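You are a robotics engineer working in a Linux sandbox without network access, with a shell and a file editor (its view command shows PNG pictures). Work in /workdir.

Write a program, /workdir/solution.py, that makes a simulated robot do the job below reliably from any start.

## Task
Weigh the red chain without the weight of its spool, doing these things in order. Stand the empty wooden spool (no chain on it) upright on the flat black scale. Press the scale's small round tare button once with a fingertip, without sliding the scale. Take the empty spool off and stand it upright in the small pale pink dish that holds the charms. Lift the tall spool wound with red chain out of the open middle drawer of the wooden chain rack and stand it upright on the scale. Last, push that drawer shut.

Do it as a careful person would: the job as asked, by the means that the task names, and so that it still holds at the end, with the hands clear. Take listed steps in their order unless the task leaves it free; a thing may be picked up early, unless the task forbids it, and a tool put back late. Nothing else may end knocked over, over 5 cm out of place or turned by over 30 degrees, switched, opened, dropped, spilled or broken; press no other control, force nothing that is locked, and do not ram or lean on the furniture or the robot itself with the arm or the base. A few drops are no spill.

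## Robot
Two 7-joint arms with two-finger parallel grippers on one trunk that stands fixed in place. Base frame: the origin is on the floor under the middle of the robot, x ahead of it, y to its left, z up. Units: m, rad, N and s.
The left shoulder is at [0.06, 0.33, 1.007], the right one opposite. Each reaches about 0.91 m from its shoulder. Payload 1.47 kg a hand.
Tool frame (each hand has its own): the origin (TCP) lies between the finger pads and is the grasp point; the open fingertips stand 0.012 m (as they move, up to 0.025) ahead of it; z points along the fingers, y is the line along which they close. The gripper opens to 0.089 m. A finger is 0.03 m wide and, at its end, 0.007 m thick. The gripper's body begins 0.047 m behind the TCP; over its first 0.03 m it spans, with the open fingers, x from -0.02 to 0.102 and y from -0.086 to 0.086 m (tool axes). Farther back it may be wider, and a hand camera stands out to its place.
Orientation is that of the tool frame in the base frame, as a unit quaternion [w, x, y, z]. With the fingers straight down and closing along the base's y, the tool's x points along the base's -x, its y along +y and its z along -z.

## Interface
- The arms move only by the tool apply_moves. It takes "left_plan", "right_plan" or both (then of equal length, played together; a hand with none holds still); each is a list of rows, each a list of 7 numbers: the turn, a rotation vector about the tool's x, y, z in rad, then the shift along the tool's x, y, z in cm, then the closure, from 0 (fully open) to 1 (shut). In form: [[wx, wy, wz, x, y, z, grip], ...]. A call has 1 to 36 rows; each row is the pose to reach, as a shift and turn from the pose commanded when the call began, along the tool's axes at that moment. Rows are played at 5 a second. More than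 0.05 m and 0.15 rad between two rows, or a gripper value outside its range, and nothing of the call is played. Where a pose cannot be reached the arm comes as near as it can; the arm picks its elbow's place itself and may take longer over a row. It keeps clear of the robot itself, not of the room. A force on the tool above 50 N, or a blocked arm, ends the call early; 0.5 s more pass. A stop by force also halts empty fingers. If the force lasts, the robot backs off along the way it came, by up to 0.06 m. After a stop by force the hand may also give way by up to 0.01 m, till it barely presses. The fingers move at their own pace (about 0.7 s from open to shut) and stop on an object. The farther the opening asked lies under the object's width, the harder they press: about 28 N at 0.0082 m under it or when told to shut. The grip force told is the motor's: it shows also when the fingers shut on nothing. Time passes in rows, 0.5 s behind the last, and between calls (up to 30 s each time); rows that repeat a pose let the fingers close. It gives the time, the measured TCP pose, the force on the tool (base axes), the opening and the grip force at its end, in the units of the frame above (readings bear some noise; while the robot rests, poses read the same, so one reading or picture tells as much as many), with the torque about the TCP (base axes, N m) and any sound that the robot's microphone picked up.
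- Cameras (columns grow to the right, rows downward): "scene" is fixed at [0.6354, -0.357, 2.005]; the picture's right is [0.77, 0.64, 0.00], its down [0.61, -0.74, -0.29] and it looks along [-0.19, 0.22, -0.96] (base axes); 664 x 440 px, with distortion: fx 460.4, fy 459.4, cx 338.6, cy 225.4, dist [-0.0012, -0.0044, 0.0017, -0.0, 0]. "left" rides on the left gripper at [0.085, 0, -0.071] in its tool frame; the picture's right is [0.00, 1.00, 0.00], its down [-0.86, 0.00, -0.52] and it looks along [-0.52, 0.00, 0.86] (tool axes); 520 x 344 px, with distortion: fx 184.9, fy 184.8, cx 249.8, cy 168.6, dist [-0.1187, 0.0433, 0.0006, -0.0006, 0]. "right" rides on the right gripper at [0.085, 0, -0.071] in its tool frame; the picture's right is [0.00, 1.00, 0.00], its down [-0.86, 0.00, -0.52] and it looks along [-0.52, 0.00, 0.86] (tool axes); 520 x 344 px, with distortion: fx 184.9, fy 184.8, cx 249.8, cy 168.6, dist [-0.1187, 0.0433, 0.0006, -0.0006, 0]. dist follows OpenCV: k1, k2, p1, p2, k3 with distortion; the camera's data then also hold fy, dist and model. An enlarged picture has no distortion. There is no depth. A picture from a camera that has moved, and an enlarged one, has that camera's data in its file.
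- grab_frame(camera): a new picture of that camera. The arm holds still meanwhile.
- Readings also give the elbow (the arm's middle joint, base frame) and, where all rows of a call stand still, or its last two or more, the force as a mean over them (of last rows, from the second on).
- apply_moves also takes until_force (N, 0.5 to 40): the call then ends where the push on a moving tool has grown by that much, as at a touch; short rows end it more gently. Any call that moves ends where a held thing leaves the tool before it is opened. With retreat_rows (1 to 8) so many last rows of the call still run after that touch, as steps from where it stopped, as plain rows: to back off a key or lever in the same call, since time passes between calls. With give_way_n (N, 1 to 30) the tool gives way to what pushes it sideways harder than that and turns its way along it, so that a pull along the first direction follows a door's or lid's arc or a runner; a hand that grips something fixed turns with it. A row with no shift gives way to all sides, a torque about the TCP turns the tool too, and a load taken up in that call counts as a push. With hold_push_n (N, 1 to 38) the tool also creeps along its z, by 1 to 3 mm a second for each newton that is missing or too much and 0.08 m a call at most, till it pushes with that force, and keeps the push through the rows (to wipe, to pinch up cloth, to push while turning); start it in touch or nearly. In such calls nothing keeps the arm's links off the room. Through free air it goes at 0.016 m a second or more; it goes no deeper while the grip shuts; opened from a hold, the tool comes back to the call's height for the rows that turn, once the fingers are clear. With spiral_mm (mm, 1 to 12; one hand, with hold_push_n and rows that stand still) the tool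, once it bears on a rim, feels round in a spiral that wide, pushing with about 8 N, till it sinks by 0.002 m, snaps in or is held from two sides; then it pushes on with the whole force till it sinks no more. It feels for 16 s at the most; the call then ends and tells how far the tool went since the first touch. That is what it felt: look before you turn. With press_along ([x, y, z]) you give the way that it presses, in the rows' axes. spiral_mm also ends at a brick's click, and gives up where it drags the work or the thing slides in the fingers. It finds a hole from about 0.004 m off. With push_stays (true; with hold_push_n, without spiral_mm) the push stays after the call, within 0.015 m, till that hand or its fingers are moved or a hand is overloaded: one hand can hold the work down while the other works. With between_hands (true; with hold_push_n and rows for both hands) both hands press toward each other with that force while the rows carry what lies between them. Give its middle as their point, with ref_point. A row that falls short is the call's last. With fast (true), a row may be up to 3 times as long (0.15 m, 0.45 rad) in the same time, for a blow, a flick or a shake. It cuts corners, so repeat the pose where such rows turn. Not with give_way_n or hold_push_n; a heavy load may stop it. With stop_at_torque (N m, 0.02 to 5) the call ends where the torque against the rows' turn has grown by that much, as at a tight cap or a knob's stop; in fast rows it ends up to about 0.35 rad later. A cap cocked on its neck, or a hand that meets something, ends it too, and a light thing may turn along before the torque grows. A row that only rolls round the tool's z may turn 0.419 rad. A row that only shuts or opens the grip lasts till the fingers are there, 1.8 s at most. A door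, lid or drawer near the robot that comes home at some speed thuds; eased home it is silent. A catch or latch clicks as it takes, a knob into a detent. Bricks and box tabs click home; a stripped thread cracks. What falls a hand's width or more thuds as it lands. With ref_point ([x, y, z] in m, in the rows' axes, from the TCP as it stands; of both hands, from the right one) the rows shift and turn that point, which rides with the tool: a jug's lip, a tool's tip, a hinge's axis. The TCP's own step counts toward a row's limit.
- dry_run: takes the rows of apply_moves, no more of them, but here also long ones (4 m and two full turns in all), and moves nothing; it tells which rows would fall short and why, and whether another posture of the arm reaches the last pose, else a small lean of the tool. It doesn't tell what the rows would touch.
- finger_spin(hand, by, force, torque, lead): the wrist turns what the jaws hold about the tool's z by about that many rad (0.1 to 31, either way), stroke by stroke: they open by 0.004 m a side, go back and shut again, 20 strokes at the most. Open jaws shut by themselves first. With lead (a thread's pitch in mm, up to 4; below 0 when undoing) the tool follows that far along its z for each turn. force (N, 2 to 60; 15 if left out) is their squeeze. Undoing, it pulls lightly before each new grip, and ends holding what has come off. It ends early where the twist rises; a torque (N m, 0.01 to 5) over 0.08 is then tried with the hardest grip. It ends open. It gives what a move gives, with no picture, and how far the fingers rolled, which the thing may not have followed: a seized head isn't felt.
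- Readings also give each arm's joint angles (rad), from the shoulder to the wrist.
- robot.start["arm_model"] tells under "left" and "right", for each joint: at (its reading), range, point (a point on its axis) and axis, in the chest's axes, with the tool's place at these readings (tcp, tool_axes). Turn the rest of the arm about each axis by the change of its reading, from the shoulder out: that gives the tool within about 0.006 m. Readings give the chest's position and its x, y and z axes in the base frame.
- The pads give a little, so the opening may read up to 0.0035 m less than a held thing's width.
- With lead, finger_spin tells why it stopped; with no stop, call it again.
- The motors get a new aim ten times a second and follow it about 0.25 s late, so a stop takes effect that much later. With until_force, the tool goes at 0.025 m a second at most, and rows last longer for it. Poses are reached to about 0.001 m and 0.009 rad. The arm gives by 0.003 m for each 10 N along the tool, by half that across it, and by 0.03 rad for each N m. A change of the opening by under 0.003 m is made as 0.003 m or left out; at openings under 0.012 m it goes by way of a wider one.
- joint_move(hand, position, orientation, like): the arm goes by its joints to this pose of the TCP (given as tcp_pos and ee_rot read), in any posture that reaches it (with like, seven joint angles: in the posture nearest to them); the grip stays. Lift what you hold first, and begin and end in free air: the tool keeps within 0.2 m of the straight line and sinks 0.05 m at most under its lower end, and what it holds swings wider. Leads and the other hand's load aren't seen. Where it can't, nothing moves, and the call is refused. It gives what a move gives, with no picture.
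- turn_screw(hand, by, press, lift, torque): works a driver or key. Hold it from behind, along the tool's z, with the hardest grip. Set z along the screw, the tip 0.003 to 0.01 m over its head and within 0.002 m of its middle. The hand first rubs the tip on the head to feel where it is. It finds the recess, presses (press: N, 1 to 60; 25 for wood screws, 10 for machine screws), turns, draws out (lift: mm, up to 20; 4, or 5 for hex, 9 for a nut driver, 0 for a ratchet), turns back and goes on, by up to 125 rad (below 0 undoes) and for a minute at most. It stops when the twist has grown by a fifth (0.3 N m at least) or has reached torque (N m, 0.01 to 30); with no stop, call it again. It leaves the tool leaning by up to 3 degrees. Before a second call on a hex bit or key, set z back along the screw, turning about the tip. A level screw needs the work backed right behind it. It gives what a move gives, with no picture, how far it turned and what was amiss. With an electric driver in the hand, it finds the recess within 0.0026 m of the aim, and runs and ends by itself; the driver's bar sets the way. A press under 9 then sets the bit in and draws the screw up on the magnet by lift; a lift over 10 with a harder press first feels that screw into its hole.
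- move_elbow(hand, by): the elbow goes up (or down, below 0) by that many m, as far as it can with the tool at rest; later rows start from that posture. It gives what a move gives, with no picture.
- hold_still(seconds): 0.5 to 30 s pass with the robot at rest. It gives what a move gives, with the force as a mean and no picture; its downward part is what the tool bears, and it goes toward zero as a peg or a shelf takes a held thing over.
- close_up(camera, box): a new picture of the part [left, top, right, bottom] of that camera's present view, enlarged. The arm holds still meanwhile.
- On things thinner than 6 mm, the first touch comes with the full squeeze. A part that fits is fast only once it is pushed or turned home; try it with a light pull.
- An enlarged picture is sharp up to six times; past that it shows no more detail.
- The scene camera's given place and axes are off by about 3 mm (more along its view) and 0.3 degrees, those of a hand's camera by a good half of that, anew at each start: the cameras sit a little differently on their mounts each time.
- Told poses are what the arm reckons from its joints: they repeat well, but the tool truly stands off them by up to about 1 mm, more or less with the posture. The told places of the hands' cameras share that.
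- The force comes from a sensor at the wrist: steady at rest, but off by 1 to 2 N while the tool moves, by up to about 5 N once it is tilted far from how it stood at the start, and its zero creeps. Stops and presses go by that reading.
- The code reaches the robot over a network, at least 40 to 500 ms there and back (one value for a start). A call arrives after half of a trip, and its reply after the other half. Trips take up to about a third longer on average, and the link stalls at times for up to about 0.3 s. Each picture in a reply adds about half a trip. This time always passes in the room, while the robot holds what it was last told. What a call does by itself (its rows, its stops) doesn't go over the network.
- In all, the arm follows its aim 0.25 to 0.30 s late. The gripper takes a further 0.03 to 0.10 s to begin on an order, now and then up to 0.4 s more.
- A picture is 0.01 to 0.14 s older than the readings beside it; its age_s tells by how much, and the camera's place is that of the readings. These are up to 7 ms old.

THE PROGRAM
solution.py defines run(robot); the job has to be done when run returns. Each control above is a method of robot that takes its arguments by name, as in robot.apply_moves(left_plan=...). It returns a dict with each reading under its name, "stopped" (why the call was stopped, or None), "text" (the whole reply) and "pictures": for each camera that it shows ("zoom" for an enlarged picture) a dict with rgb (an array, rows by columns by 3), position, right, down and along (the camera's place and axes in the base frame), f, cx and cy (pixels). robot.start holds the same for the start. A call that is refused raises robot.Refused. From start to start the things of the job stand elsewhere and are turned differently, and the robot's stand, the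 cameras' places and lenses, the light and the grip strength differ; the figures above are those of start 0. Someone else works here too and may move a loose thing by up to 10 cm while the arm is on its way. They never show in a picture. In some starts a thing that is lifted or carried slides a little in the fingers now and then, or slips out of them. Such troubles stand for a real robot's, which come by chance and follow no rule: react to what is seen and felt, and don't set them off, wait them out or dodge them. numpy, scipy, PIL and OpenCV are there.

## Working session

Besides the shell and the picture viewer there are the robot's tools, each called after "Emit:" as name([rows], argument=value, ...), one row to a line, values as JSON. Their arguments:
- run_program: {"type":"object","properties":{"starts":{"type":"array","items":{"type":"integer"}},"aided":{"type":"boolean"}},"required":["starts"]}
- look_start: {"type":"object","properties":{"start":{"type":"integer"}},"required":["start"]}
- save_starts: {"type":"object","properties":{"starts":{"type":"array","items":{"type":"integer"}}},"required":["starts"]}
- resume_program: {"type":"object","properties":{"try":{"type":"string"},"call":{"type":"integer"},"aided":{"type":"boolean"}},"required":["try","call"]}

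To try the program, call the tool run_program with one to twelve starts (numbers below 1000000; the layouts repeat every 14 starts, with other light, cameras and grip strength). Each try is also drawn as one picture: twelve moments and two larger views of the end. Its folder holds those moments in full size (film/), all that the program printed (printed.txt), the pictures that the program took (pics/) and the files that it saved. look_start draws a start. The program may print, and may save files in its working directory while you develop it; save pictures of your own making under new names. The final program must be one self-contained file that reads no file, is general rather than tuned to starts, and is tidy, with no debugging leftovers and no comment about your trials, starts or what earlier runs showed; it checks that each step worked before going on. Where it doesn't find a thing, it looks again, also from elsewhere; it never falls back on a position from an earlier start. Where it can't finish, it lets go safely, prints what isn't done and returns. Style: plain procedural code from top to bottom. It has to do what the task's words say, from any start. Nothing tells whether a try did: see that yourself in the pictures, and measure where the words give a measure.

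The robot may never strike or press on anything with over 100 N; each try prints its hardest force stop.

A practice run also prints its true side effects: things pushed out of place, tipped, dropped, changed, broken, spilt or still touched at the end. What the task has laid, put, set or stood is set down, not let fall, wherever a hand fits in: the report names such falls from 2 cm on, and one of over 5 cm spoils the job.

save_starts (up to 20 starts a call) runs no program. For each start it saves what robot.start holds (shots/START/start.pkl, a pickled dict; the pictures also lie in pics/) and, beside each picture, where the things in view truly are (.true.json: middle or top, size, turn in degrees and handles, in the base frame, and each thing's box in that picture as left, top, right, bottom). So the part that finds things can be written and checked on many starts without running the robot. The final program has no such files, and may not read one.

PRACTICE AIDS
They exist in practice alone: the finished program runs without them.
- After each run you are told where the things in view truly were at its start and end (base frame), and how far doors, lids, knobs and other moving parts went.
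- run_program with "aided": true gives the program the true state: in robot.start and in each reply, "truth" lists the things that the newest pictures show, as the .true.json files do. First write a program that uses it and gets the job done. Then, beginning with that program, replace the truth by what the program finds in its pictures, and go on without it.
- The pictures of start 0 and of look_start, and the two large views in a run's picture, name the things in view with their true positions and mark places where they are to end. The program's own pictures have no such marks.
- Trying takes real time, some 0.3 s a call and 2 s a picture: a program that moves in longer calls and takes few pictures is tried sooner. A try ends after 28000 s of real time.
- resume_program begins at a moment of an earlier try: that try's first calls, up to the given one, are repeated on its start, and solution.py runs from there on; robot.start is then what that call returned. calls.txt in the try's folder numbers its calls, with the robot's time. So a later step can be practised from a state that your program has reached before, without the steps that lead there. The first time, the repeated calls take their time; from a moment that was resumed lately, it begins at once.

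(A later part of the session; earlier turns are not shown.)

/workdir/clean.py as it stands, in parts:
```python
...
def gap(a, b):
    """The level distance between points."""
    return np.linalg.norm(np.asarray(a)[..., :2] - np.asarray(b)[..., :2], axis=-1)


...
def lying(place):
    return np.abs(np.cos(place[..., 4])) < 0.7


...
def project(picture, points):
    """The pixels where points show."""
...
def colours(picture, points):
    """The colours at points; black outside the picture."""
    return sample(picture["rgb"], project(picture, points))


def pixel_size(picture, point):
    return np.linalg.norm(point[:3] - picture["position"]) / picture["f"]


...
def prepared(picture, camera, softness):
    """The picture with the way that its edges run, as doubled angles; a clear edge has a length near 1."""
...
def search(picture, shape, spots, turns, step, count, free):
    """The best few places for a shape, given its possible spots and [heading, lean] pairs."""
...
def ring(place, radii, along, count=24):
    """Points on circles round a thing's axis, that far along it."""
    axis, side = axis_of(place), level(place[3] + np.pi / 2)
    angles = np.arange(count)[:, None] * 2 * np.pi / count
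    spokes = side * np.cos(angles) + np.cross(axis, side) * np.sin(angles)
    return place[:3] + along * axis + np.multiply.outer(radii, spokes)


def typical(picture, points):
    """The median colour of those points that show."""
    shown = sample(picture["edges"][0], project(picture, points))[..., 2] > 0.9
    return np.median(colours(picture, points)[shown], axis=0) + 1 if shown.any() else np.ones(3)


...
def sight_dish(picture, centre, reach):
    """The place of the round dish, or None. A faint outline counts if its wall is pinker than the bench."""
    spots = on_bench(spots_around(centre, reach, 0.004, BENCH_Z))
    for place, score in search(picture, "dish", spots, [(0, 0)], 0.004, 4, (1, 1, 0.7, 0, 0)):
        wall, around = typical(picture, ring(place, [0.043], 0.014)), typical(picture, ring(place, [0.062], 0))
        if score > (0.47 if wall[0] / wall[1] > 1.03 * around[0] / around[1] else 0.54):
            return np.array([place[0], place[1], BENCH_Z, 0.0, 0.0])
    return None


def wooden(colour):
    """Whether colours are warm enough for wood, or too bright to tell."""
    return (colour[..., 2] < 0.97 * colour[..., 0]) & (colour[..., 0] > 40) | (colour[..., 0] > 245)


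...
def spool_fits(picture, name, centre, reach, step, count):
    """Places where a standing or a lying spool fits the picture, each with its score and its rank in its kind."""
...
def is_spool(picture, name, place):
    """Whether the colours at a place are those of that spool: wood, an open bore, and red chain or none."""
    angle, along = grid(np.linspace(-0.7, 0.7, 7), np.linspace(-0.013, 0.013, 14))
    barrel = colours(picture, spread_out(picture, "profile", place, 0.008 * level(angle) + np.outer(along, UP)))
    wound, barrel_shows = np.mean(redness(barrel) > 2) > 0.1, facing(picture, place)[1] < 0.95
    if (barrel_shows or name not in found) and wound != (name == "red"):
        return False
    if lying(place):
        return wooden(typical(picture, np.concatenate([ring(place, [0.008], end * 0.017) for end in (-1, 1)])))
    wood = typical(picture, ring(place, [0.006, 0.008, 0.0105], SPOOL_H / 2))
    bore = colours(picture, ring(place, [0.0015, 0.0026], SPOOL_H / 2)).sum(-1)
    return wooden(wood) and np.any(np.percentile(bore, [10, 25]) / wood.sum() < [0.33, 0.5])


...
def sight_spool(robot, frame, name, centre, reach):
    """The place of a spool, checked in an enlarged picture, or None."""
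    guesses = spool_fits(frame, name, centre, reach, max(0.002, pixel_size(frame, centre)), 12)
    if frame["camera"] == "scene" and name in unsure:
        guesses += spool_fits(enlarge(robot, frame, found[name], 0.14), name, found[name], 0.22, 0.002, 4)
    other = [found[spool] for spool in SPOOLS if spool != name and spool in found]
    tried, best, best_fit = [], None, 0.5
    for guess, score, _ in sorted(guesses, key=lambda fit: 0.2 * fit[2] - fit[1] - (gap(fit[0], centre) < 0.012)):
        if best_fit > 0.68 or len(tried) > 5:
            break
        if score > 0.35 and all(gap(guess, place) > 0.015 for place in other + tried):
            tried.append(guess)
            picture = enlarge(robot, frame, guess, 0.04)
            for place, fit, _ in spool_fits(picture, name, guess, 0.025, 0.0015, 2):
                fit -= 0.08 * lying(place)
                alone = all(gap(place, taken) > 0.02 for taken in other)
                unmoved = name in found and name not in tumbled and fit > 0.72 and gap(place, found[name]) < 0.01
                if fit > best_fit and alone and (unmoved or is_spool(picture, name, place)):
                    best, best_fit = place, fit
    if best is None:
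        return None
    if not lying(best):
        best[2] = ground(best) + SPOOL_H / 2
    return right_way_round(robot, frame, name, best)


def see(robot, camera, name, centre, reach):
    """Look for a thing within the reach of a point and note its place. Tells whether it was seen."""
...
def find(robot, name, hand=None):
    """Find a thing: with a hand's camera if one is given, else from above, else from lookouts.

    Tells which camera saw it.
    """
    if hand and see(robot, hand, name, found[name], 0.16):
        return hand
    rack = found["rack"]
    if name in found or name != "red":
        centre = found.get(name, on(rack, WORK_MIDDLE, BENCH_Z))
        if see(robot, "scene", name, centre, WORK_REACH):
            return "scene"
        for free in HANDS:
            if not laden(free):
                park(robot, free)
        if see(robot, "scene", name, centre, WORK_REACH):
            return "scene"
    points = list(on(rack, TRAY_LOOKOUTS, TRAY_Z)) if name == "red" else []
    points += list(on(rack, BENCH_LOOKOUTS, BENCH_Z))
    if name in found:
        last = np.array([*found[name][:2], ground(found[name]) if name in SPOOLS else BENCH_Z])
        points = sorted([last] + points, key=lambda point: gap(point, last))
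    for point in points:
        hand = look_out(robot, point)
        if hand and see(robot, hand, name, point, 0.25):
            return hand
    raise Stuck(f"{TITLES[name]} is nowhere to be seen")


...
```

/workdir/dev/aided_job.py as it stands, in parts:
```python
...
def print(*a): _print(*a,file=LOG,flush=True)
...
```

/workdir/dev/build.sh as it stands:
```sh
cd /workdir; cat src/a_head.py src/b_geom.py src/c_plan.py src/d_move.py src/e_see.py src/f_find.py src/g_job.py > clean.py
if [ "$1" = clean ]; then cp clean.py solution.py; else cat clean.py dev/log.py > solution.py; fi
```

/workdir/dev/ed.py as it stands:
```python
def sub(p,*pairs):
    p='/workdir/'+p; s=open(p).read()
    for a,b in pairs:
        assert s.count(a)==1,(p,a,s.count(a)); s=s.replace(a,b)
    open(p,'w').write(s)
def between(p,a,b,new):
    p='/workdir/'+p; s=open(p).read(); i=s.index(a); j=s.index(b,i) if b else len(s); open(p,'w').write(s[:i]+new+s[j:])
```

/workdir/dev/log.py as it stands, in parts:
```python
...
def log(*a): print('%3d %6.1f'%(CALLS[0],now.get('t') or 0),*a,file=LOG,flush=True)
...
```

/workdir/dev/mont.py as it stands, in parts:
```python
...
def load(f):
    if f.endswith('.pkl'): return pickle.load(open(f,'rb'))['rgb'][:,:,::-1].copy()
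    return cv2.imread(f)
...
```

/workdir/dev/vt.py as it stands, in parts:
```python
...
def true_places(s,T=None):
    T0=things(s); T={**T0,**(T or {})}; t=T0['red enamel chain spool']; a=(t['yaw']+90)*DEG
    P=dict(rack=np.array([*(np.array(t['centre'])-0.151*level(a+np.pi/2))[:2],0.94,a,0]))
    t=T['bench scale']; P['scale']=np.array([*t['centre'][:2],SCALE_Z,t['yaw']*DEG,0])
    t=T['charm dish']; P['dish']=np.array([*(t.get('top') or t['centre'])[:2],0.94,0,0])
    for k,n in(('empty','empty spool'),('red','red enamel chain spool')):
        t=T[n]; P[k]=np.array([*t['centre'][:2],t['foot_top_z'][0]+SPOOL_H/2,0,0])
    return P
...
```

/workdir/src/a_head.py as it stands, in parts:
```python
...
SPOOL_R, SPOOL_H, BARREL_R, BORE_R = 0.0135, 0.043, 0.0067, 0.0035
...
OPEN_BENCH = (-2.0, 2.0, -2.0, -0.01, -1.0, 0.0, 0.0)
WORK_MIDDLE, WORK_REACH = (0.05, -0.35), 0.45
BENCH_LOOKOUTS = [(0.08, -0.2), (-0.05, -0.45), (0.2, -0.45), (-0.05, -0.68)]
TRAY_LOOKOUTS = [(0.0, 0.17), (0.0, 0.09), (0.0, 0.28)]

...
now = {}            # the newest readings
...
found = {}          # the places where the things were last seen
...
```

View /workdir/tmp/a.png

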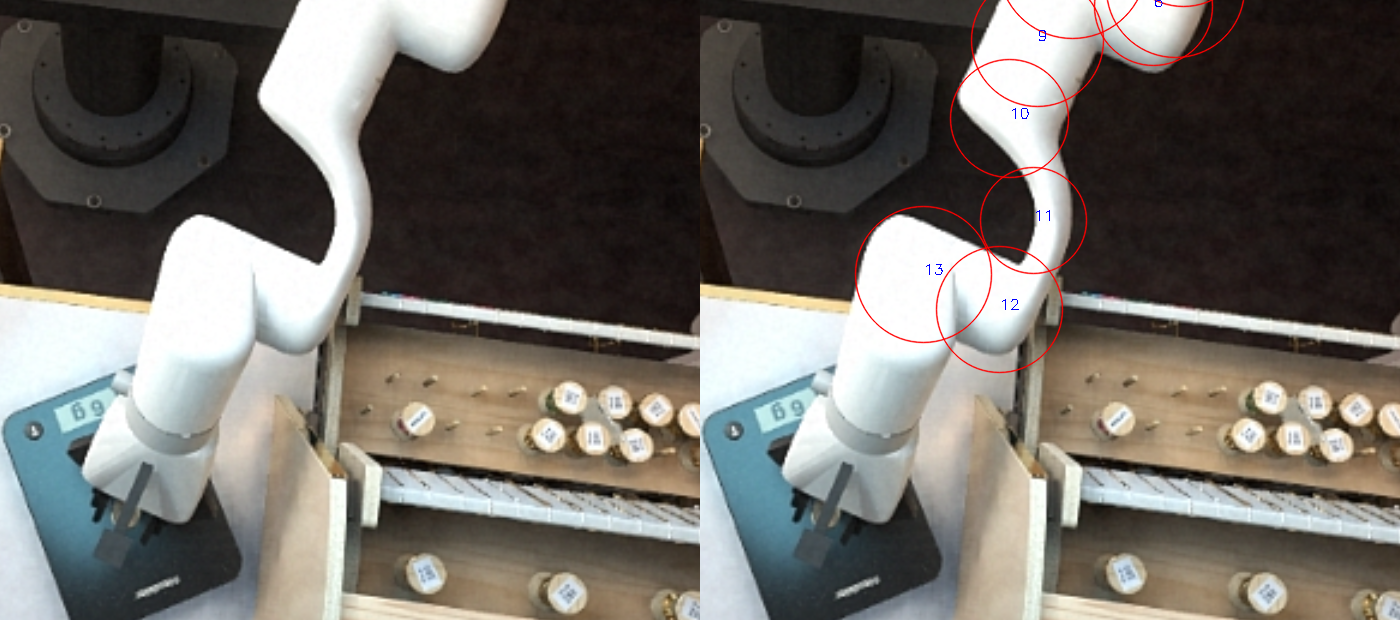

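```bash
cd /workdir; cut -c1-170 runs/038_start302/log.txt | head -75; cat dev/show.py; cat src/e_see.py
```

```text
  2    0.0       fit scene 1 rack 0.72 0.43 0.30
  2    0.0 sight_rack [] [0.527 0.463 0.94  0.788 0.   ] 3.0s
  3    0.0       fit scene 2 scale 0.90 0.56 0.41
  3    0.0 SEE scene scale True pics 2-2 [0.611 0.38  0.958 0.854 0.   ]   err [-2.  4.  9.] tilt 0 age 0
  4    0.0       fit scene 3 dish 0.62 0.61 0.56
  4    0.0 SEE scene dish True pics 3-3 [0.861 0.345 0.94  0.    0.   ]   err [-1.  6. -4.] tilt None age 0
  6    0.0       fit scene 5 face 0.96 0.48
  6    0.0       fit scene 5 profile 0.21 0.20
  6    0.0 SEE scene empty True pics 4-5 [0.752 0.061 0.961 0.    0.   ]   err [-2.  5. -1.] tilt 0 age 0
  6    0.0 plan_grip ['empty', 'scale'] ('left', array([ 0.752,  0.061,  0.982, -0.371,  0.524]), 0.048, np.float64(1.29)) 0.9s
  6    0.0 plan_route ['right'] True 0.9s
  7    9.0    move r 12 [ 0.316 -0.495  1.276 -1.769  0.081] miss 1.4 F [-0.4  0.5 -0.1] w 0.0888   
  8   12.1    move r 11 [ 0.281 -0.485  1.247 -0.616  0.174] miss 1.3 F [0.  0.3 0.2] w 0.0888   
  9   13.9 plan_route ['left'] True 0.4s
 10   17.7    move l 13 [0.23  0.388 1.203 1.621 0.288] miss 1.4 F [ 0.1 -0.4  0.1] w 0.0476   
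 11   21.1    move l 13 [0.406 0.3   1.111 0.153 0.402] miss 2.5 F [ 0.4  0.1 -0.2] w 0.0476   
 12   24.4    move l 12 [ 0.724  0.071  1.041 -0.376  0.524] miss 1.8 F [ 0.2 -0.2 -0.2] w 0.0476   
 14   24.4       fit left 7 face 0.92 0.18
 14   24.4       fit left 7 profile 0.24 0.22
 14   24.4 SEE left empty True pics 6-7 [0.753 0.055 0.961 0.    0.   ] shift 6  err [-1. -1. -1.] tilt 0 age 24
 14   24.4 plan_grip ['empty', 'scale'] ('left', array([ 0.754,  0.055,  0.982, -0.378,  0.524]), 0.048, np.float64(0.73)) 0.7s
 14   24.4 plan_route ['left'] True 1.4s
 15   28.1    move l 4 [ 0.726  0.066  1.043 -0.376  0.522] miss 1.6 F [ 0.  -0.2  0.1] w 0.0476   
 17   28.1       fit left 9 face 0.93 0.93
 17   28.1       fit left 9 profile 0.29 0.25
 18   28.1 SEE left empty True pics 8-10 [0.754 0.055 0.961 0.    0.   ] shift 0  err [-0. -1. -1.] tilt 0 age 28
 18   28.1 plan_grip ['empty', 'scale'] ('left', array([ 0.754,  0.054,  0.982, -0.378,  0.524]), 0.048, np.float64(0.73)) 1.7s
 19   33.3    move l 7 [ 0.754  0.055  1.004 -0.374  0.526] miss 1.6 F [0. 0. 0.] w 0.0476   
 20   35.9    move l 9 [ 0.754  0.054  0.982 -0.384  0.524] miss 1.4 F [ 0.1 -0.1  0. ] w 0.0476   
 22   39.9    move l 8 [ 0.754  0.054  1.029 -0.376  0.524] miss 0.8 F [ 0.3 -0.1 -0.1] w 0.0269   
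 22   39.9 pick ['empty', 'scale'] True 30.2s
 22   39.9 plan_rest ['scale'] ('left', array([0.598, 0.392, 1.   , 0.813, 0.524]), True, np.float64(0.88)) 0.1s
 22   39.9 plan_route ['left'] True 2.7s
 24   45.0 DROP 0.12847664670567202 [ 0.76   0.157  1.028 -0.241  0.476]
 25   47.4 SLIPPED [ 0.759  0.158  1.029 -0.241  0.476] None
 28   50.1       fit scene 12 face 0.26 0.25 0.24
 28   50.1       fit scene 12 profile 0.38 0.38 0.30
 29   50.1       fit scene 13 face 0.56 0.49
 29   50.1       fit scene 13 profile 0.29 0.27
 30   50.1       fit scene 14 face 0.31 0.19
 30   50.1       fit scene 14 profile 0.41 0.37
 31   50.1       fit scene 15 face 0.20 0.18
 31   50.1       fit scene 15 profile 0.28 0.23
 32   50.1       fit scene 16 face 0.21 0.17
 32   50.1       fit scene 16 profile 0.33 0.29
 33   50.1       fit scene 17 face 0.26 0.19
 33   50.1       fit scene 17 profile 0.32 0.24
 34   50.1       fit scene 18 face 0.23 0.23
 34   50.1       fit scene 18 profile 0.35 0.27
 34   50.1 SEE scene empty False pics 11-18 [0.758 0.158 0.961 0.    0.   ] shift 0 unsure err [20. 43. -1.] tilt 0 age 50
 34   50.1 plan_route ['left'] True 0.6s
 35   59.4    move l 19 [0.28  0.482 1.248 0.616 0.177] miss 4.0 F [0.1 0.2 0.2] w 0.0   
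 37   59.4       fit scene 20 face 0.94 0.52 0.31
 37   59.4       fit scene 20 profile 0.52 0.47 0.40
 38   59.4       fit scene 21 face 0.95 0.43
 38   59.4       fit scene 21 profile 0.25 0.24
 38   59.4 SEE scene empty True pics 19-21 [0.735 0.119 0.961 0.    0.   ] shift 45 unsure err [-3.  4. -1.] tilt 0 age 59
 38   59.4 plan_grip ['empty', 'scale'] ('left', array([ 0.735,  0.119,  0.982, -0.564,  0.524]), 0.048, np.float64(1.06)) 0.6s
 39   63.7 plan_route ['left'] True 0.4s
 40   68.4    move l 17 [ 0.709  0.133  1.042 -0.568  0.524] miss 2.9 F [ 0.  -0.3 -0.1] w 0.0476   
 42   68.4       fit left 23 face 0.97 0.18
 42   68.4       fit left 23 profile 0.24 0.24
 43   68.4 likeness [] 0.96232015 0.0s
 43   68.4 SEE left empty True pics 22-24 [0.736 0.114 0.961 0.    0.   ] shift 6  err [-2. -1. -1.] tilt 0 age 68
 43   68.4 plan_grip ['empty', 'scale'] ('left', array([ 0.736,  0.114,  0.982, -0.571,  0.524]), 0.048, np.float64(0.68)) 0.5s
 45   68.4       fit left 26 face 0.95 0.18
 45   68.4       fit left 26 profile 0.24 0.23
 45   68.4 SEE left empty True pics 25-26 [0.736 0.114 0.961 0.    0.   ] shift 0  err [-2. -1. -1.] tilt 0 age 68
 45   68.4 plan_grip ['empty', 'scale'] ('left', array([ 0.736,  0.114,  0.982, -0.571,  0.524]), 0.048, np.float64(0.68)) 0.5s
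 46   74.8    move l 7 [ 0.736  0.114  1.004 -0.566  0.528] miss 2.2 F [ 0.   0.  -0.3] w 0.0476   
 47   77.6    move l 9 [ 0.736  0.114  0.982 -0.576  0.516] miss 2.2 F [-0.1 -0.1  0.3] w 0.0476   
 50   83.6    move l 8 [ 0.712  0.13   1.042 -0.575  0.525] miss 1.7 F [ 0.1 -0.2  0.1] w 0.0483   
 50   83.6 pick ['empty', 'scale'] False 27.0s
 50   83.6 plan_grip ['empty', 'scale'] ('left', array([ 0.736,  0.114,  0.982, -0.571,  0.524]), 0.048, np.float64(0.68)) 0.5s
 52   83.6       fit left 28 face 0.46 0.35
# show.py RUN n n n ... : montage of logged pictures
import sys,glob,pickle,cv2,numpy as np
sys.path.insert(0,'/workdir/dev'); from mont import mont
run=sys.argv[1]; ims=[]
for n in sys.argv[2:]:
    f=glob.glob(f'/workdir/runs/{run}/x_{int(n):03d}_*')[0]; p=pickle.load(open(f,'rb')); im=np.ascontiguousarray(p['rgb'][:,:,::-1]).astype(np.uint8)
    im=cv2.resize(im,(600,400)); cv2.putText(im,f.split('/')[-1][2:-4],(5,20),0,0.6,(0,255,255),2); ims.append(im)
while len(ims)%2: ims.append(ims[0]*0)
cv2.imwrite('/workdir/tmp/a.png',np.vstack([np.hstack(ims[i:i+2]) for i in range(0,len(ims),2)]))

# ---------------------------------------------------------------- matching outlines

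def line(*corners, z=None, step=0.03):
    """Short segments along a line through corners, which lie at height z if it is given."""
    corners = np.array([corner if z is None else (*corner, z) for corner in corners])
    legs = [np.linspace(a, b, int(np.linalg.norm(b - a) / step) + 2) for a, b in zip(corners, corners[1:])]
    return np.concatenate([np.stack([leg[:-1], leg[1:]], 1) for leg in legs])


def arc(radius, z, count, centre=(0.0, 0.0), span=(0, 360)):
    """Short segments that touch a circle."""
    angles = np.linspace(*span, 2 * count + 1)[1::2] * DEG
    middles = np.array([*centre, z]) + radius * level(angles)
    return middles[:, None] + 0.1 * radius * np.stack([-level(angles + np.pi / 2), level(angles + np.pi / 2)], 1)


def oblong(centre, half, z, step):
    signs = np.array([(-1, -1), (1, -1), (1, 1), (-1, 1), (-1, -1)])
    return line(*(centre + signs * half), z=z, step=step)


def outlines():
    """The edges that each thing shows, in its own frame."""
    drawer = np.concatenate(
        [line((x, 0.035), (x, 0.385), z=0.232, step=0.035) for x in (-0.056, -0.046)]
        + [line((-0.067, y, 0.241), (-0.028, y, 0.241), step=0.012) for y in (0.02, 0.031)]
        + [line((-0.03, y), (0.06, y), z=0.19, step=0.015) for y in (0.02, 0.031)]
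        + [line((-0.088, y, 0.14), (-0.067, y, 0.241), step=0.03) for y in (0.02, 0.031)])
    side = line((0.002, 0.0, 0.0), (0.254, 0.0, 0.0), step=0.04)
    bench = np.concatenate([line((-0.227, -0.6), (-0.227, -0.308), (-0.075, -0.308), (-0.075, -0.02), z=0.0),
                            line((0.262, -0.02), (0.262, -0.308), z=0.0, step=0.05)])
    inner = np.array(SCALE_HALF) - SCALE_CORNER
    case = [line(sign * np.array(a), sign * np.array(b), z=-0.001, step=0.02) for sign in (1, -1)
            for a, b in (((SCALE_HALF[0], -inner[1]), (SCALE_HALF[0], inner[1])),
                         ((-inner[0], SCALE_HALF[1]), (inner[0], SCALE_HALF[1])))]
    case += [arc(SCALE_CORNER, -0.001, 2, inner * signs, (90 * k, 90 * k + 90))
             for k, signs in enumerate([(1, 1), (-1, 1), (-1, -1), (1, -1)])]
    panel = np.concatenate([oblong(DISPLAY_AT, DISPLAY_HALF, 0.0, 0.01), arc(BUTTON_R, 0.003, 6, BUTTON_AT)])
    end = SPOOL_H / 2
    profile = [line((0, r * BARREL_R, -0.011), (0, r * BARREL_R, 0.011), step=0.005) for r in (1, -1)]
    profile += [line((0, r * 0.008, z * 0.0138), (0, r * 0.013, z * 0.0183), step=0.004)
                for r in (1, -1) for z in (1, -1)]
    far_rim, near_rim = (arc(SPOOL_R - 0.0004, z * (end - 0.0004), 8, span=(-85, 85)) for z in (-1, 1))
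    face = np.concatenate([arc(SPOOL_R, end - 0.0005, 20), arc(BORE_R, end, 8)])
    return dict(
        rack=np.concatenate([drawer, side, bench]), drawer=drawer,
        scale=np.concatenate(case + [panel]), panel=panel,
        dish=np.concatenate([arc(DISH_R, DISH_Z - BENCH_Z, 30), arc(DISH_FLOOR_R, DISH_FLOOR_Z - BENCH_Z, 15)]),
        face=face, profile=np.concatenate(profile + [far_rim, near_rim]),
        end_on=np.concatenate([face, far_rim] + [part[part[:, 0, 2] < 0] for part in profile]))


OUTLINES = outlines()


def spread_out(picture, shape, places, local):
    """The base-frame points for a shape's own points; a spool turns its x to the camera."""
    axis, front = axis_of(places), level(places[..., 3])
    if shape in ("face", "profile", "end_on"):
        front = picture["position"] - places[..., :3]
        front = front - axis * np.sum(front * axis, -1, keepdims=True)
        front = front / np.linalg.norm(front, axis=-1, keepdims=True)
    frames = np.stack([front, np.cross(axis, front), axis], -2)
    return places[..., None, :3].astype(np.float32) + local.astype(np.float32) @ frames.astype(np.float32)


def project(picture, points):
    """The pixels where points show."""
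    axes = np.float32([picture["right"], picture["down"], picture["along"]])
    seen = (np.float32(points) - np.float32(picture["position"])).reshape(-1, 3) @ axes.T
    depth = np.maximum(seen[:, 2], 0.01)
    x, y = seen[:, 0] / depth, seen[:, 1] / depth
    if "dist" in picture:
        k1, k2, p1, p2, k3 = np.float32(picture["dist"])
        r = np.minimum(x * x + y * y, 4)
        swell = 1 + r * (k1 + r * (k2 + r * k3)) + 2 * (p1 * y + p2 * x)
        x, y = x * swell + p2 * r, y * swell + p1 * r
    pixels = np.stack([picture["f"] * x + picture["cx"], picture.get("fy", picture["f"]) * y + picture["cy"]], -1)
    return np.float32(pixels).reshape(*np.shape(points)[:-1], 2)


def sample(image, pixels):
    """An image's values at pixels."""
    flat = pixels.reshape(-1, 2)
    rows = np.resize(flat, (len(flat) // 256 + 1, 256, 2))
    values = cv2.remap(image, rows, None, cv2.INTER_LINEAR).reshape(-1, *image.shape[2:])
    return values[:len(flat)].reshape(*pixels.shape[:-1], *image.shape[2:])


def colours(picture, points):
    """The colours at points; black outside the picture."""
    return sample(picture["rgb"], project(picture, points))


def pixel_size(picture, point):
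    return np.linalg.norm(point[:3] - picture["position"]) / picture["f"]


def uncovered(picture):
    """1 at the pixels that the camera's own gripper doesn't hide."""
    mask, hand = np.ones(picture["rgb"].shape[:2], np.float32), picture["camera"]
    if hand in HANDS:
        tcp, tool = hand_frame(hand)
        half = now[hand + "_width"] / 2
        tip = 0.026 - 6 * half ** 2
        finger = [(half - 0.001, tip), (half + 0.009, tip), (half - 0.001, -0.02), (half + 0.014, -0.025)]
        links = [(half, -0.02), (half + 0.02, -0.022), (0.062, -0.06), (0.0, -0.06)]
        parts = [[(x, side * y, z) for x in (-0.015, 0.015) for y, z in part]
                 for part in (finger, links) for side in (1, -1)]
        parts.append([(x, y, -0.05) for x in (0.005, 0.03) for y in (-0.045, 0.045)])
        if laden(hand):
            parts.append([held["middle"] + held["axis"] * end + 0.011 * np.array(corner)
                          for end in (-SPOOL_H / 2, SPOOL_H / 2) for corner in zip(*grid(*[(-1, 1)] * 3))])
        for part in parts:
            cv2.fillConvexPoly(mask, cv2.convexHull(np.int32(project(picture, tcp + np.array(part) @ tool.T))), 0)
    return mask


def prepared(picture, camera, softness):
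    """The picture with the way that its edges run, as doubled angles; a clear edge has a length near 1."""
    picture = dict(picture, camera=camera, softness=softness, rgb=np.float32(picture["rgb"]))
    image = cv2.GaussianBlur(np.log(picture["rgb"] + 20), (0, 0), softness)
    dx, dy = (cv2.Sobel(image, -1, *order, scale=softness / 8) for order in ((1, 0), (0, 1)))
    xx, yy, xy = np.sum(dx * dx, 2), np.sum(dy * dy, 2), np.sum(dx * dy, 2)
    gain = 1.5 / (xx + yy + cv2.GaussianBlur(xx + yy, (0, 0), 2.5 * softness) + 0.0004)
    mask = uncovered(picture)
    picture["edges"] = {0: np.dstack([(xx - yy) * gain * mask, 2 * xy * gain * mask, mask])}
    return picture


def match(picture, shape, places, blur=0):
    """How well the picture's edges follow what shows of a shape at each of the places: about 1 at best."""
    fields, blur, scores = picture["edges"], round(blur), []
    if blur not in fields:
        gain = np.hypot(1, blur / picture["softness"] / 1.5)
        fields[blur] = cv2.GaussianBlur(fields[0], (0, 0), blur) * np.float32([gain, gain, 1])
    local = OUTLINES[shape].transpose(1, 0, 2).reshape(-1, 3)
    for part in np.array_split(places, len(places) // 500 + 1):
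        first, second = np.split(project(picture, spread_out(picture, shape, part, local)), 2, axis=1)
        edges = sample(fields[blur], (first + second) / 2)
        dx, dy = np.moveaxis(second - first, -1, 0)
        along = (edges[..., 0] * (dy * dy - dx * dx) - edges[..., 1] * 2 * dx * dy) / (dx * dx + dy * dy + 1e-9)
        scores.append(np.minimum(along, 1).mean(1) / (0.3 + 0.7 * edges[..., 2].mean(1)))
    return np.concatenate(scores)


def refine(picture, shape, place, spread):
    """The best place for a shape within about the spread of the given one, and its score."""
    random, spread = np.random.default_rng(0), np.array(spread)
    pixels = spread[0] / pixel_size(picture, place)
    while True:
        places = place + spread * np.vstack([np.zeros(5), random.uniform(-1, 1, (300, 5))])
        scores = match(picture, shape, places, pixels / 5)
        place, spread, pixels = places[np.argmax(scores)], 0.7 * spread, 0.7 * pixels
        if pixels < 0.4:
            return place, scores.max()


def search(picture, shape, spots, turns, step, count, free):
    """The best few places for a shape, given its possible spots and [heading, lean] pairs."""
    spot, turn = grid(np.arange(len(spots)), np.arange(len(turns)))
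    places = np.hstack([spots[spot], np.array(turns)[turn]])
    if not len(places):
        return []
    scores = match(picture, shape, places, 0.5 * step / pixel_size(picture, spots.mean(0)))
    size, best = np.abs(OUTLINES[shape]).max(), []
    for _ in range(count):
        place = places[np.argmax(scores)]
        spread = np.multiply(free, [step, step, step, step / size, step / size]) * 1.5
        best.append(refine(picture, shape, place, spread))
        scores[(gap(places, place) < 3 * step) & (np.abs(wrap(places[:, 3] - place[3])) < 1)] = -1
    return sorted(best, key=lambda pair: -pair[1])


def headings(step, start=0, stop=360, lean=0):
    return [(heading * DEG, lean * DEG) for heading in np.arange(start, stop, step)]
```

```bash
cd /workdir; cut -c1-170 runs/038_start302/log.txt | sed -n '75,140p' | grep -v "   fit" | head -40; cut -c1-170 runs/038_start302/log.txt | sed -n '75,112p' | grep "   fit"; cat runs/038_start302/printed.txt
```

```text
 57   83.6 SEE left empty False pics 27-33 [0.736 0.114 0.961 0.    0.   ] shift 0  err [75. -2. -1.] tilt 0 age 84
 64   83.6 SEE scene empty True pics 34-40 [0.99  0.265 0.961 0.    0.   ] shift 295  err [329. 149.  -1.] tilt 0 age 84
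 52   83.6       fit left 28 face 0.46 0.35
 52   83.6       fit left 28 profile 0.38 0.37
 53   83.6       fit left 29 face 0.26 0.22
 53   83.6       fit left 29 profile 0.42 0.35
 54   83.6       fit left 30 face 0.30 0.23
 54   83.6       fit left 30 profile 0.45 0.42
 55   83.6       fit left 31 face 0.44 0.33
 55   83.6       fit left 31 profile 0.39 0.36
 56   83.6       fit left 32 face 0.28 0.27
 56   83.6       fit left 32 profile 0.35 0.34
 57   83.6       fit left 33 face 0.28 0.25
 57   83.6       fit left 33 profile 0.35 0.32
 59   83.6       fit scene 35 face 0.55 0.52
 59   83.6       fit scene 35 profile 0.30 0.28
 60   83.6       fit scene 36 face 0.21 0.14
 60   83.6       fit scene 36 profile 0.36 0.31
 61   83.6       fit scene 37 face 0.12 0.11
 61   83.6       fit scene 37 profile 0.21 0.21
 62   83.6       fit scene 38 face 0.21 0.18
 62   83.6       fit scene 38 profile 0.28 0.26
 63   83.6       fit scene 39 face 0.13 0.12
 63   83.6       fit scene 39 profile 0.24 0.23
 64   83.6       fit scene 40 face 0.20 0.13
 64   83.6       fit scene 40 profile 0.32 0.25
Stuck no hand can bring the empty spool to the scale
```

```bash
cd /workdir; python3 dev/show.py 038_start302 27 34 35 36
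```

```text
(no output)
```

View /workdir/tmp/a.png

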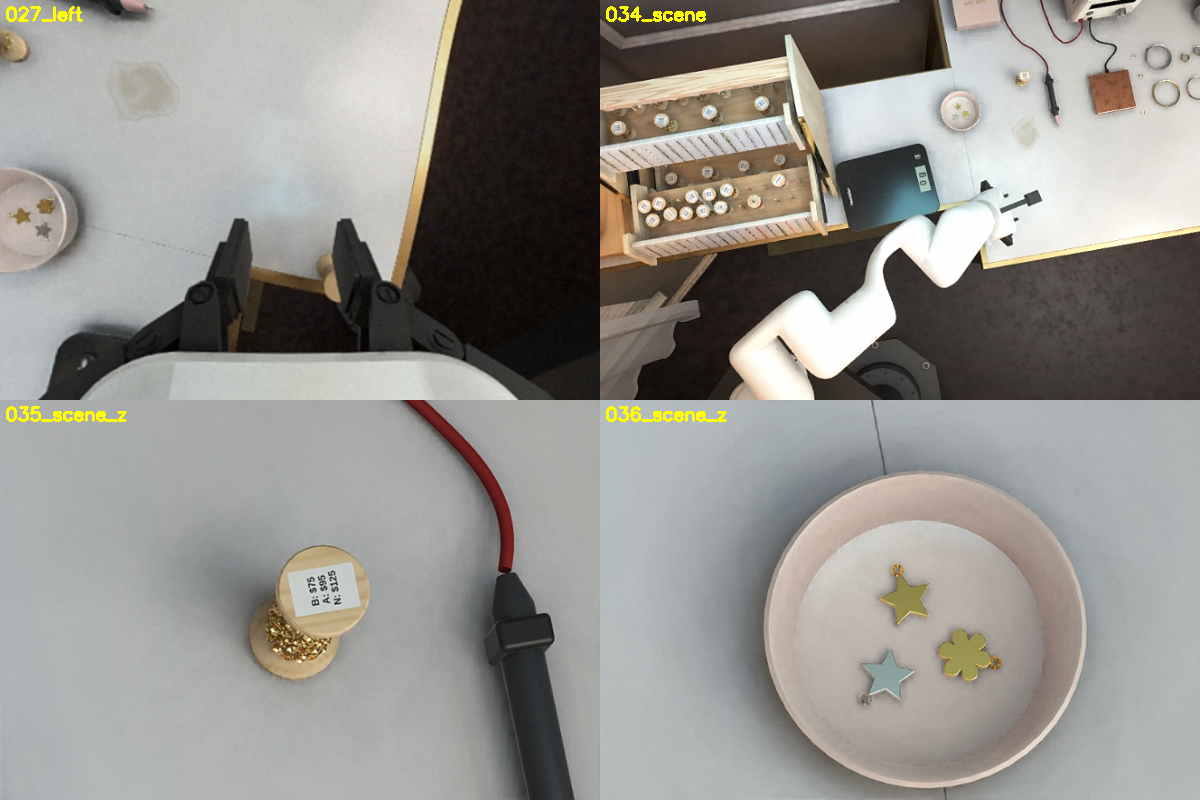

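```bash
cd /workdir/tmp; export OMP_NUM_THREADS=1; cat > st.py <<'EOF'
# colour statistics of the top face in all logged enlarged pictures that show a standing spool
import sys
exec(open('/workdir/dev/vt.py').read())
rows=[]
runs=sorted(glob.glob('/workdir/runs/02[5-9]_*')+glob.glob('/workdir/runs/03[0-8]_*'))[int(sys.argv[1])::2]
for run in runs:
    for f in sorted(glob.glob(run+'/x_*_z.pkl')):
        p=pickle.load(open(f,'rb')); s=p['state']
        if 'found' not in s or 'scale' not in s['found'] or 'dish' not in s['found']: continue
        cam=f.split('_')[-2]; now.update(s); found.clear(); found.update(s['found']); held.clear(); held.update(s['held'])
        P=true_places(int(run.split('start')[1]))
        cands=[('gold',np.array([*on(P['rack'],(0.204,-0.48))[:2],0.9615,0,0]))]+[(n,found.get(n,P[n])) for n in SPOOLS]
        size=np.array(p['rgb'].shape[1::-1]); pic=None
        for n,c in cands:
            uv=project(p,c[:3])
            if np.any(np.abs(uv/size-0.5)>0.25) or lying(c): continue
            span=size[1]*pixel_size(p,c)
            if not 0.06<span<0.12: continue
            pic=pic or prepared(p,cam,1.5)
            fits=[x for x in spool_fits(pic,n if n!='gold' else 'empty',c,0.025,0.0015,2) if not lying(x[0])]
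            if not fits: continue
            place,fit,_=max(fits,key=lambda x:x[1])
            if fit<0.4: continue
            wood=typical(pic,ring(place,[0.006,0.008,0.0105],SPOOL_H/2)); rim=typical(pic,ring(place,[0.0115],SPOOL_H/2))
            bore=colours(pic,ring(place,[0.0015,0.0026],SPOOL_H/2)).sum(-1)/wood.sum()
            c5=colours(pic,ring(place,[0.005],SPOOL_H/2))[0]+1
            rows.append((f[14:],cam[0],n,fit,*np.percentile(bore,[10,25,50]),np.median(c5[:,2]/c5[:,0])/(rim[2]/rim[0]),wooden(c5).mean(),is_spool(pic,n if n!='gold' else 'empty',place)))
pickle.dump(rows,open('st%s.pkl'%sys.argv[1],'wb'))
EOF
(timeout 560 python3 st.py 0 &) ; timeout 560 python3 st.py 1; sleep 10; ls -la st?.pkl
```

```text
-rw-r--r-- 1 agent agent 24698 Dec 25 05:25 st0.pkl
-rw-r--r-- 1 agent agent 21007 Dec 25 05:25 st1.pkl
```

```bash
cd /workdir/tmp; python3 - <<'EOF'
import pickle,numpy as np
np.set_printoptions(precision=2,suppress=True,linewidth=200)
R=pickle.load(open('st0.pkl','rb'))+pickle.load(open('st1.pkl','rb'))
for n in('empty','red','gold'):
    for cam in('s','lr'):
        X=np.array([r[3:] for r in R if r[2]==n and r[1] in cam],float)
        if len(X): 
            print(n,cam,len(X),'cols fit b10 b25 b50 blue wooden ok'); print(np.percentile(X,[0,2,10,50,90,98,100],axis=0))
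for r in R:
    if r[2]=='gold' or r[3]<0.68 or not r[-1]: print(r[:3],np.array(r[3:],float))
EOF
```

```text
empty s 10 cols fit b10 b25 b50 blue wooden ok
[[0.82 0.07 0.09 0.15 1.   1.   1.  ]
 [0.83 0.08 0.1  0.15 1.   1.   1.  ]
 [0.88 0.09 0.11 0.15 1.   1.   1.  ]
 [0.93 0.1  0.12 0.18 1.   1.   1.  ]
 [0.96 0.13 0.15 0.21 1.01 1.   1.  ]
 [0.97 0.14 0.17 0.22 1.01 1.   1.  ]
 [0.97 0.15 0.18 0.22 1.01 1.   1.  ]]
empty lr 166 cols fit b10 b25 b50 blue wooden ok
[[0.77 0.02 0.03 0.06 0.97 0.62 1.  ]
 [0.82 0.03 0.04 0.08 0.99 1.   1.  ]
 [0.85 0.05 0.06 0.1  1.   1.   1.  ]
 [0.93 0.08 0.1  0.15 1.01 1.   1.  ]
 [1.   0.14 0.18 0.24 1.02 1.   1.  ]
 [1.   0.2  0.24 0.32 1.04 1.   1.  ]
 [1.   0.27 0.31 0.36 1.05 1.   1.  ]]
red s 3 cols fit b10 b25 b50 blue wooden ok
[[0.79 0.09 0.18 0.55 1.   1.   1.  ]
 [0.79 0.09 0.18 0.56 1.   1.   1.  ]
 [0.79 0.11 0.2  0.58 1.   1.   1.  ]
 [0.79 0.19 0.31 0.66 1.   1.   1.  ]
 [0.81 0.25 0.33 0.75 1.02 1.   1.  ]
 [0.82 0.26 0.34 0.77 1.02 1.   1.  ]
 [0.82 0.26 0.34 0.77 1.02 1.   1.  ]]
red lr 125 cols fit b10 b25 b50 blue wooden ok
[[0.77 0.02 0.03 0.1  0.97 0.88 1.  ]
 [0.79 0.03 0.04 0.11 0.99 0.88 1.  ]
 [0.85 0.06 0.12 0.26 1.   0.92 1.  ]
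 [0.89 0.12 0.19 0.44 1.01 0.96 1.  ]
 [0.92 0.16 0.36 0.62 1.03 1.   1.  ]
 [0.96 0.19 0.4  0.66 1.04 1.   1.  ]
 [0.97 0.2  0.43 0.66 1.05 1.   1.  ]]
gold s 2 cols fit b10 b25 b50 blue wooden ok
[[0.54 0.47 0.66 1.   1.42 0.   0.  ]
 [0.54 0.47 0.66 1.   1.42 0.   0.  ]
 [0.55 0.47 0.67 1.   1.42 0.   0.  ]
 [0.58 0.47 0.69 1.   1.42 0.   0.  ]
 [0.61 0.47 0.72 1.   1.42 0.   0.  ]
 [0.61 0.47 0.72 1.   1.42 0.   0.  ]
 [0.61 0.47 0.72 1.   1.42 0.   0.  ]]
gold lr 1 cols fit b10 b25 b50 blue wooden ok
[[0.58 0.49 0.65 0.97 1.4  0.   0.  ]
 [0.58 0.49 0.65 0.97 1.4  0.   0.  ]
 [0.58 0.49 0.65 0.97 1.4  0.   0.  ]
 [0.58 0.49 0.65 0.97 1.4  0.   0.  ]
 [0.58 0.49 0.65 0.97 1.4  0.   0.  ]
 [0.58 0.49 0.65 0.97 1.4  0.   0.  ]
 [0.58 0.49 0.65 0.97 1.4  0.   0.  ]]
('038_start303/x_013_scene_z.pkl', 's', 'gold') [0.61 0.47 0.72 1.   1.42 0.   0.  ]
('038_start309/x_049_right_z.pkl', 'r', 'gold') [0.58 0.49 0.65 0.97 1.4  0.   0.  ]
('038_start310/x_013_scene_z.pkl', 's', 'gold') [0.54 0.47 0.66 1.   1.42 0.   0.  ]
```

```bash
cd /workdir; PYTHONPATH=dev python3 - <<'EOF'
from ed import *
sub('src/a_head.py',('WORK_MIDDLE, WORK_REACH = (0.05, -0.35), 0.45\n','WORK_MIDDLE, WORK_REACH = (0.05, -0.35), 0.45\nNEARBY = 0.16                       # how far round its last place a thing is sought first\n'))
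sub('src/f_find.py',
('see(robot, hand, name, found[name], 0.16)','see(robot, hand, name, found[name], NEARBY)'),
('''BENCH_Z))
        if see(robot, "scene", name, centre, WORK_REACH):''','''BENCH_Z))
        if see(robot, "scene", name, centre, NEARBY if name in found else WORK_REACH):'''),
('those of that spool: wood, an open bore, and red chain or none."""','those of that spool: wood, an open bore, no label, and red chain or none."""'),
('''    return wooden(wood) and np.any(''','''    inner, rim = (typical(picture, ring(place, [radius], SPOOL_H / 2)) for radius in (0.005, 0.0115))
    labelled = inner[2] / inner[0] > 1.2 * rim[2] / rim[0]
    return wooden(wood) and not labelled and np.any('''))
EOF
sh dev/build.sh; awk 'length>120{print FILENAME": "FNR}' clean.py; cd tmp; cat > t1.py <<'EOF'
exec(open('/workdir/dev/vt.py').read())
for f,n,c in (('038_start302/x_035_scene_z.pkl','empty',(0.99,0.265,0.96)),('038_start302/x_021_scene_z.pkl','empty',(0.735,0.119,0.96))):
    p=pickle.load(open('/workdir/runs/'+f,'rb')); s=p['state']; now.update(s); found.update(s['found']); pic=prepared(p,'scene',1.5)
    for place,fit,_ in spool_fits(pic,n,np.array(c),0.025,0.0015,2):
        inner, rim = (typical(pic, ring(place, [radius], SPOOL_H / 2)) for radius in (0.005, 0.0115))
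        print(f,place,round(fit,2),is_spool(pic,n,place),inner[2]/inner[0]/(rim[2]/rim[0]))
EOF
python3 t1.py
```

```text
038_start302/x_035_scene_z.pkl [1.007 0.265 0.961 0.    0.   ] 0.54 False 1.4248908
038_start302/x_035_scene_z.pkl [0.99  0.265 0.961 0.    0.   ] 0.52 True 0.81979287
038_start302/x_035_scene_z.pkl [0.996 0.265 0.952 1.93  1.559] 0.29 False 0.99185216
038_start302/x_035_scene_z.pkl [ 1.     0.273  0.952 -2.3    1.581] 0.28 True 0.998671
038_start302/x_021_scene_z.pkl [0.734 0.12  0.963 0.    0.   ] 0.95 True 1.0033697
038_start302/x_021_scene_z.pkl [0.727 0.125 0.962 0.    0.   ] 0.43 False 1.1455791
038_start302/x_021_scene_z.pkl [0.719 0.115 0.953 1.914 1.612] 0.25 False 0.99954104
038_start302/x_021_scene_z.pkl [ 0.73   0.134  0.952 -2.887  1.544] 0.23 False 1.0062946
```

```bash
cd /workdir; PYTHONPATH=dev python3 - <<'EOF'
from ed import *
sub('src/f_find.py',
('those of that spool: wood, an open bore, no label, and red chain or none."""','those of that spool: plain wood, an open bore, and red chain or none."""'),
('''    labelled = inner[2] / inner[0] > 1.2 * rim[2] / rim[0]
    return wooden(wood) and not labelled and np.any(''','''    plain = abs(inner[2] / inner[0] * rim[0] / rim[2] - 1) < 0.13
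    return wooden(wood) and plain and np.any('''),
('''                fit -= 0.08 * lying(place)
                alone = all(gap(place, taken) > 0.02 for taken in other)
                unmoved = name in found and name not in tumbled and fit > 0.72 and gap(place, found[name]) < 0.01
                if fit > best_fit and alone and (unmoved or is_spool(picture, name, place)):
''','''                clear = fit > 0.58 and all(gap(place, taken) > 0.02 for taken in other)
                fit -= 0.08 * lying(place)
                unmoved = name in found and name not in tumbled and fit > 0.72 and gap(place, found[name]) < 0.01
                if clear and fit > best_fit and (unmoved or is_spool(picture, name, place)):
'''),
('tried, best, best_fit = [], None, 0.5','tried, best, best_fit = [], None, 0.0'))
EOF
sh dev/build.sh; awk 'length>120{print FILENAME": "FNR}' clean.py; cd tmp; python3 t1.py | cut -c1-100; cd ..; 
# lowest accepted fits in earlier logs
python3 - <<'EOF'
import glob,re
low=[]
for f in sorted(glob.glob('/workdir/runs/0[23]*/log.txt')):
    fits=[]
    for l in open(f):
        m=re.search(r'fit (\w+) (\d+) (face|profile|end_on) ([\d.-]+)',l)
        if m: fits.append((m.group(3),float(m.group(4))))
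        elif 'SEE' in l:
            m=re.search(r'SEE (\w+) (empty|red) True pics (\S+) \[(.*?)\]',l)
            if m and fits:
                lean=float(m.group(4).split()[4]); ly=1<lean<2.2
                b=max([x for k,x in fits if (k!='face')==ly],default=0)
                if not ly and b<0.72: low.append((f[14:26],m.group(1),m.group(2),m.group(3),b))
            fits=[]
print(len(low)); [print(x) for x in low]
EOF
```

```text
038_start302/x_035_scene_z.pkl [1.007 0.265 0.961 0.    0.   ] 0.54 False 1.4248908
038_start302/x_035_scene_z.pkl [0.99  0.265 0.961 0.    0.   ] 0.52 False 0.81979287
038_start302/x_035_scene_z.pkl [0.996 0.265 0.952 1.93  1.559] 0.29 False 0.99185216
038_start302/x_035_scene_z.pkl [ 1.     0.273  0.952 -2.3    1.581] 0.28 True 0.998671
038_start302/x_021_scene_z.pkl [0.734 0.12  0.963 0.    0.   ] 0.95 True 1.0033697
038_start302/x_021_scene_z.pkl [0.727 0.125 0.962 0.    0.   ] 0.43 False 1.1455791
038_start302/x_021_scene_z.pkl [0.719 0.115 0.953 1.914 1.612] 0.25 False 0.99954104
038_start302/x_021_scene_z.pkl [ 0.73   0.134  0.952 -2.887  1.544] 0.23 False 1.0062946
2
('037_start240', 'scene', 'red', '40-41', 0.71)
('038_start302', 'scene', 'empty', '34-40', 0.55)
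```

```bash
cd /workdir/tmp; cat ../dev/mix.py | head -40; export OMP_NUM_THREADS=1; nohup python3 ../dev/mix.py 0 160 > mixA.txt 2>&1 &
```

```text
# mix.py PART N : the planner on layouts mixed from two known ones
import sys; sys.path.insert(0,'/workdir/dev')
from fake import *
L=[V['true_places'](s) for s in range(14)]
level,on,gap,wrap=V['level'],V['on'],V['gap'],V['wrap']
SH=np.array([[0.06,0.33],[0.06,-0.33]])
def far(P):
    pts=[P['empty'],P['dish'],on(P['scale'],V['PAN_AT']),on(P['scale'],V['BUTTON_AT'])]
    return [min(gap(p,s) for s in SH) for p in pts]
LIM=np.max([far(P) for P in L],axis=0)
def make(k):
    rng=np.random.default_rng(k)
    while True:
        i=rng.integers(14); P={n:v.copy() for n,v in L[i].items()}; P['rack'][3]=wrap(P['rack'][3])
        d=np.array([*(rng.integers(-1,2,2)*0.05*(rng.random(2)<0.4)),0]); P['rack'][:3]+=d; P['red'][:3]+=d
        if min(gap(P['red'],s) for s in SH)>max(min(gap(Q['red'],s) for s in SH) for Q in L) or P['red'][0]<0.38 or (P['rack'][3]<0.3 and P['red'][0]<0.54): continue
        j=rng.integers(14); Q=L[j]
        for n in('scale','dish','empty'):
            loc=(Q[n][:3]-Q['rack'][:3])@level(Q['rack'][3]+np.array([0,np.pi/2])).T
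            P[n]=np.array([*on(P['rack'],loc,Q[n][2]),Q[n][3]-Q['rack'][3]+P['rack'][3],0])
        if j!=i and np.all(np.array(far(P))<=max(LIM)+0.01): return i,j,P
if __name__=='__main__':
    if sys.argv[1]=='-v': i,j,P=make(int(sys.argv[2])); print(P,far(P)); test(i,verbose=True,mix=P); sys.exit()
    print('lim',LIM)
    for k in range(int(sys.argv[1]),int(sys.argv[2]),2):
        i,j,P=make(k); print('k',k,'j',j,np.round(P['rack'][[0,1,3]],2),np.round(far(P),2),end=' '); test(i,mix=P)
```

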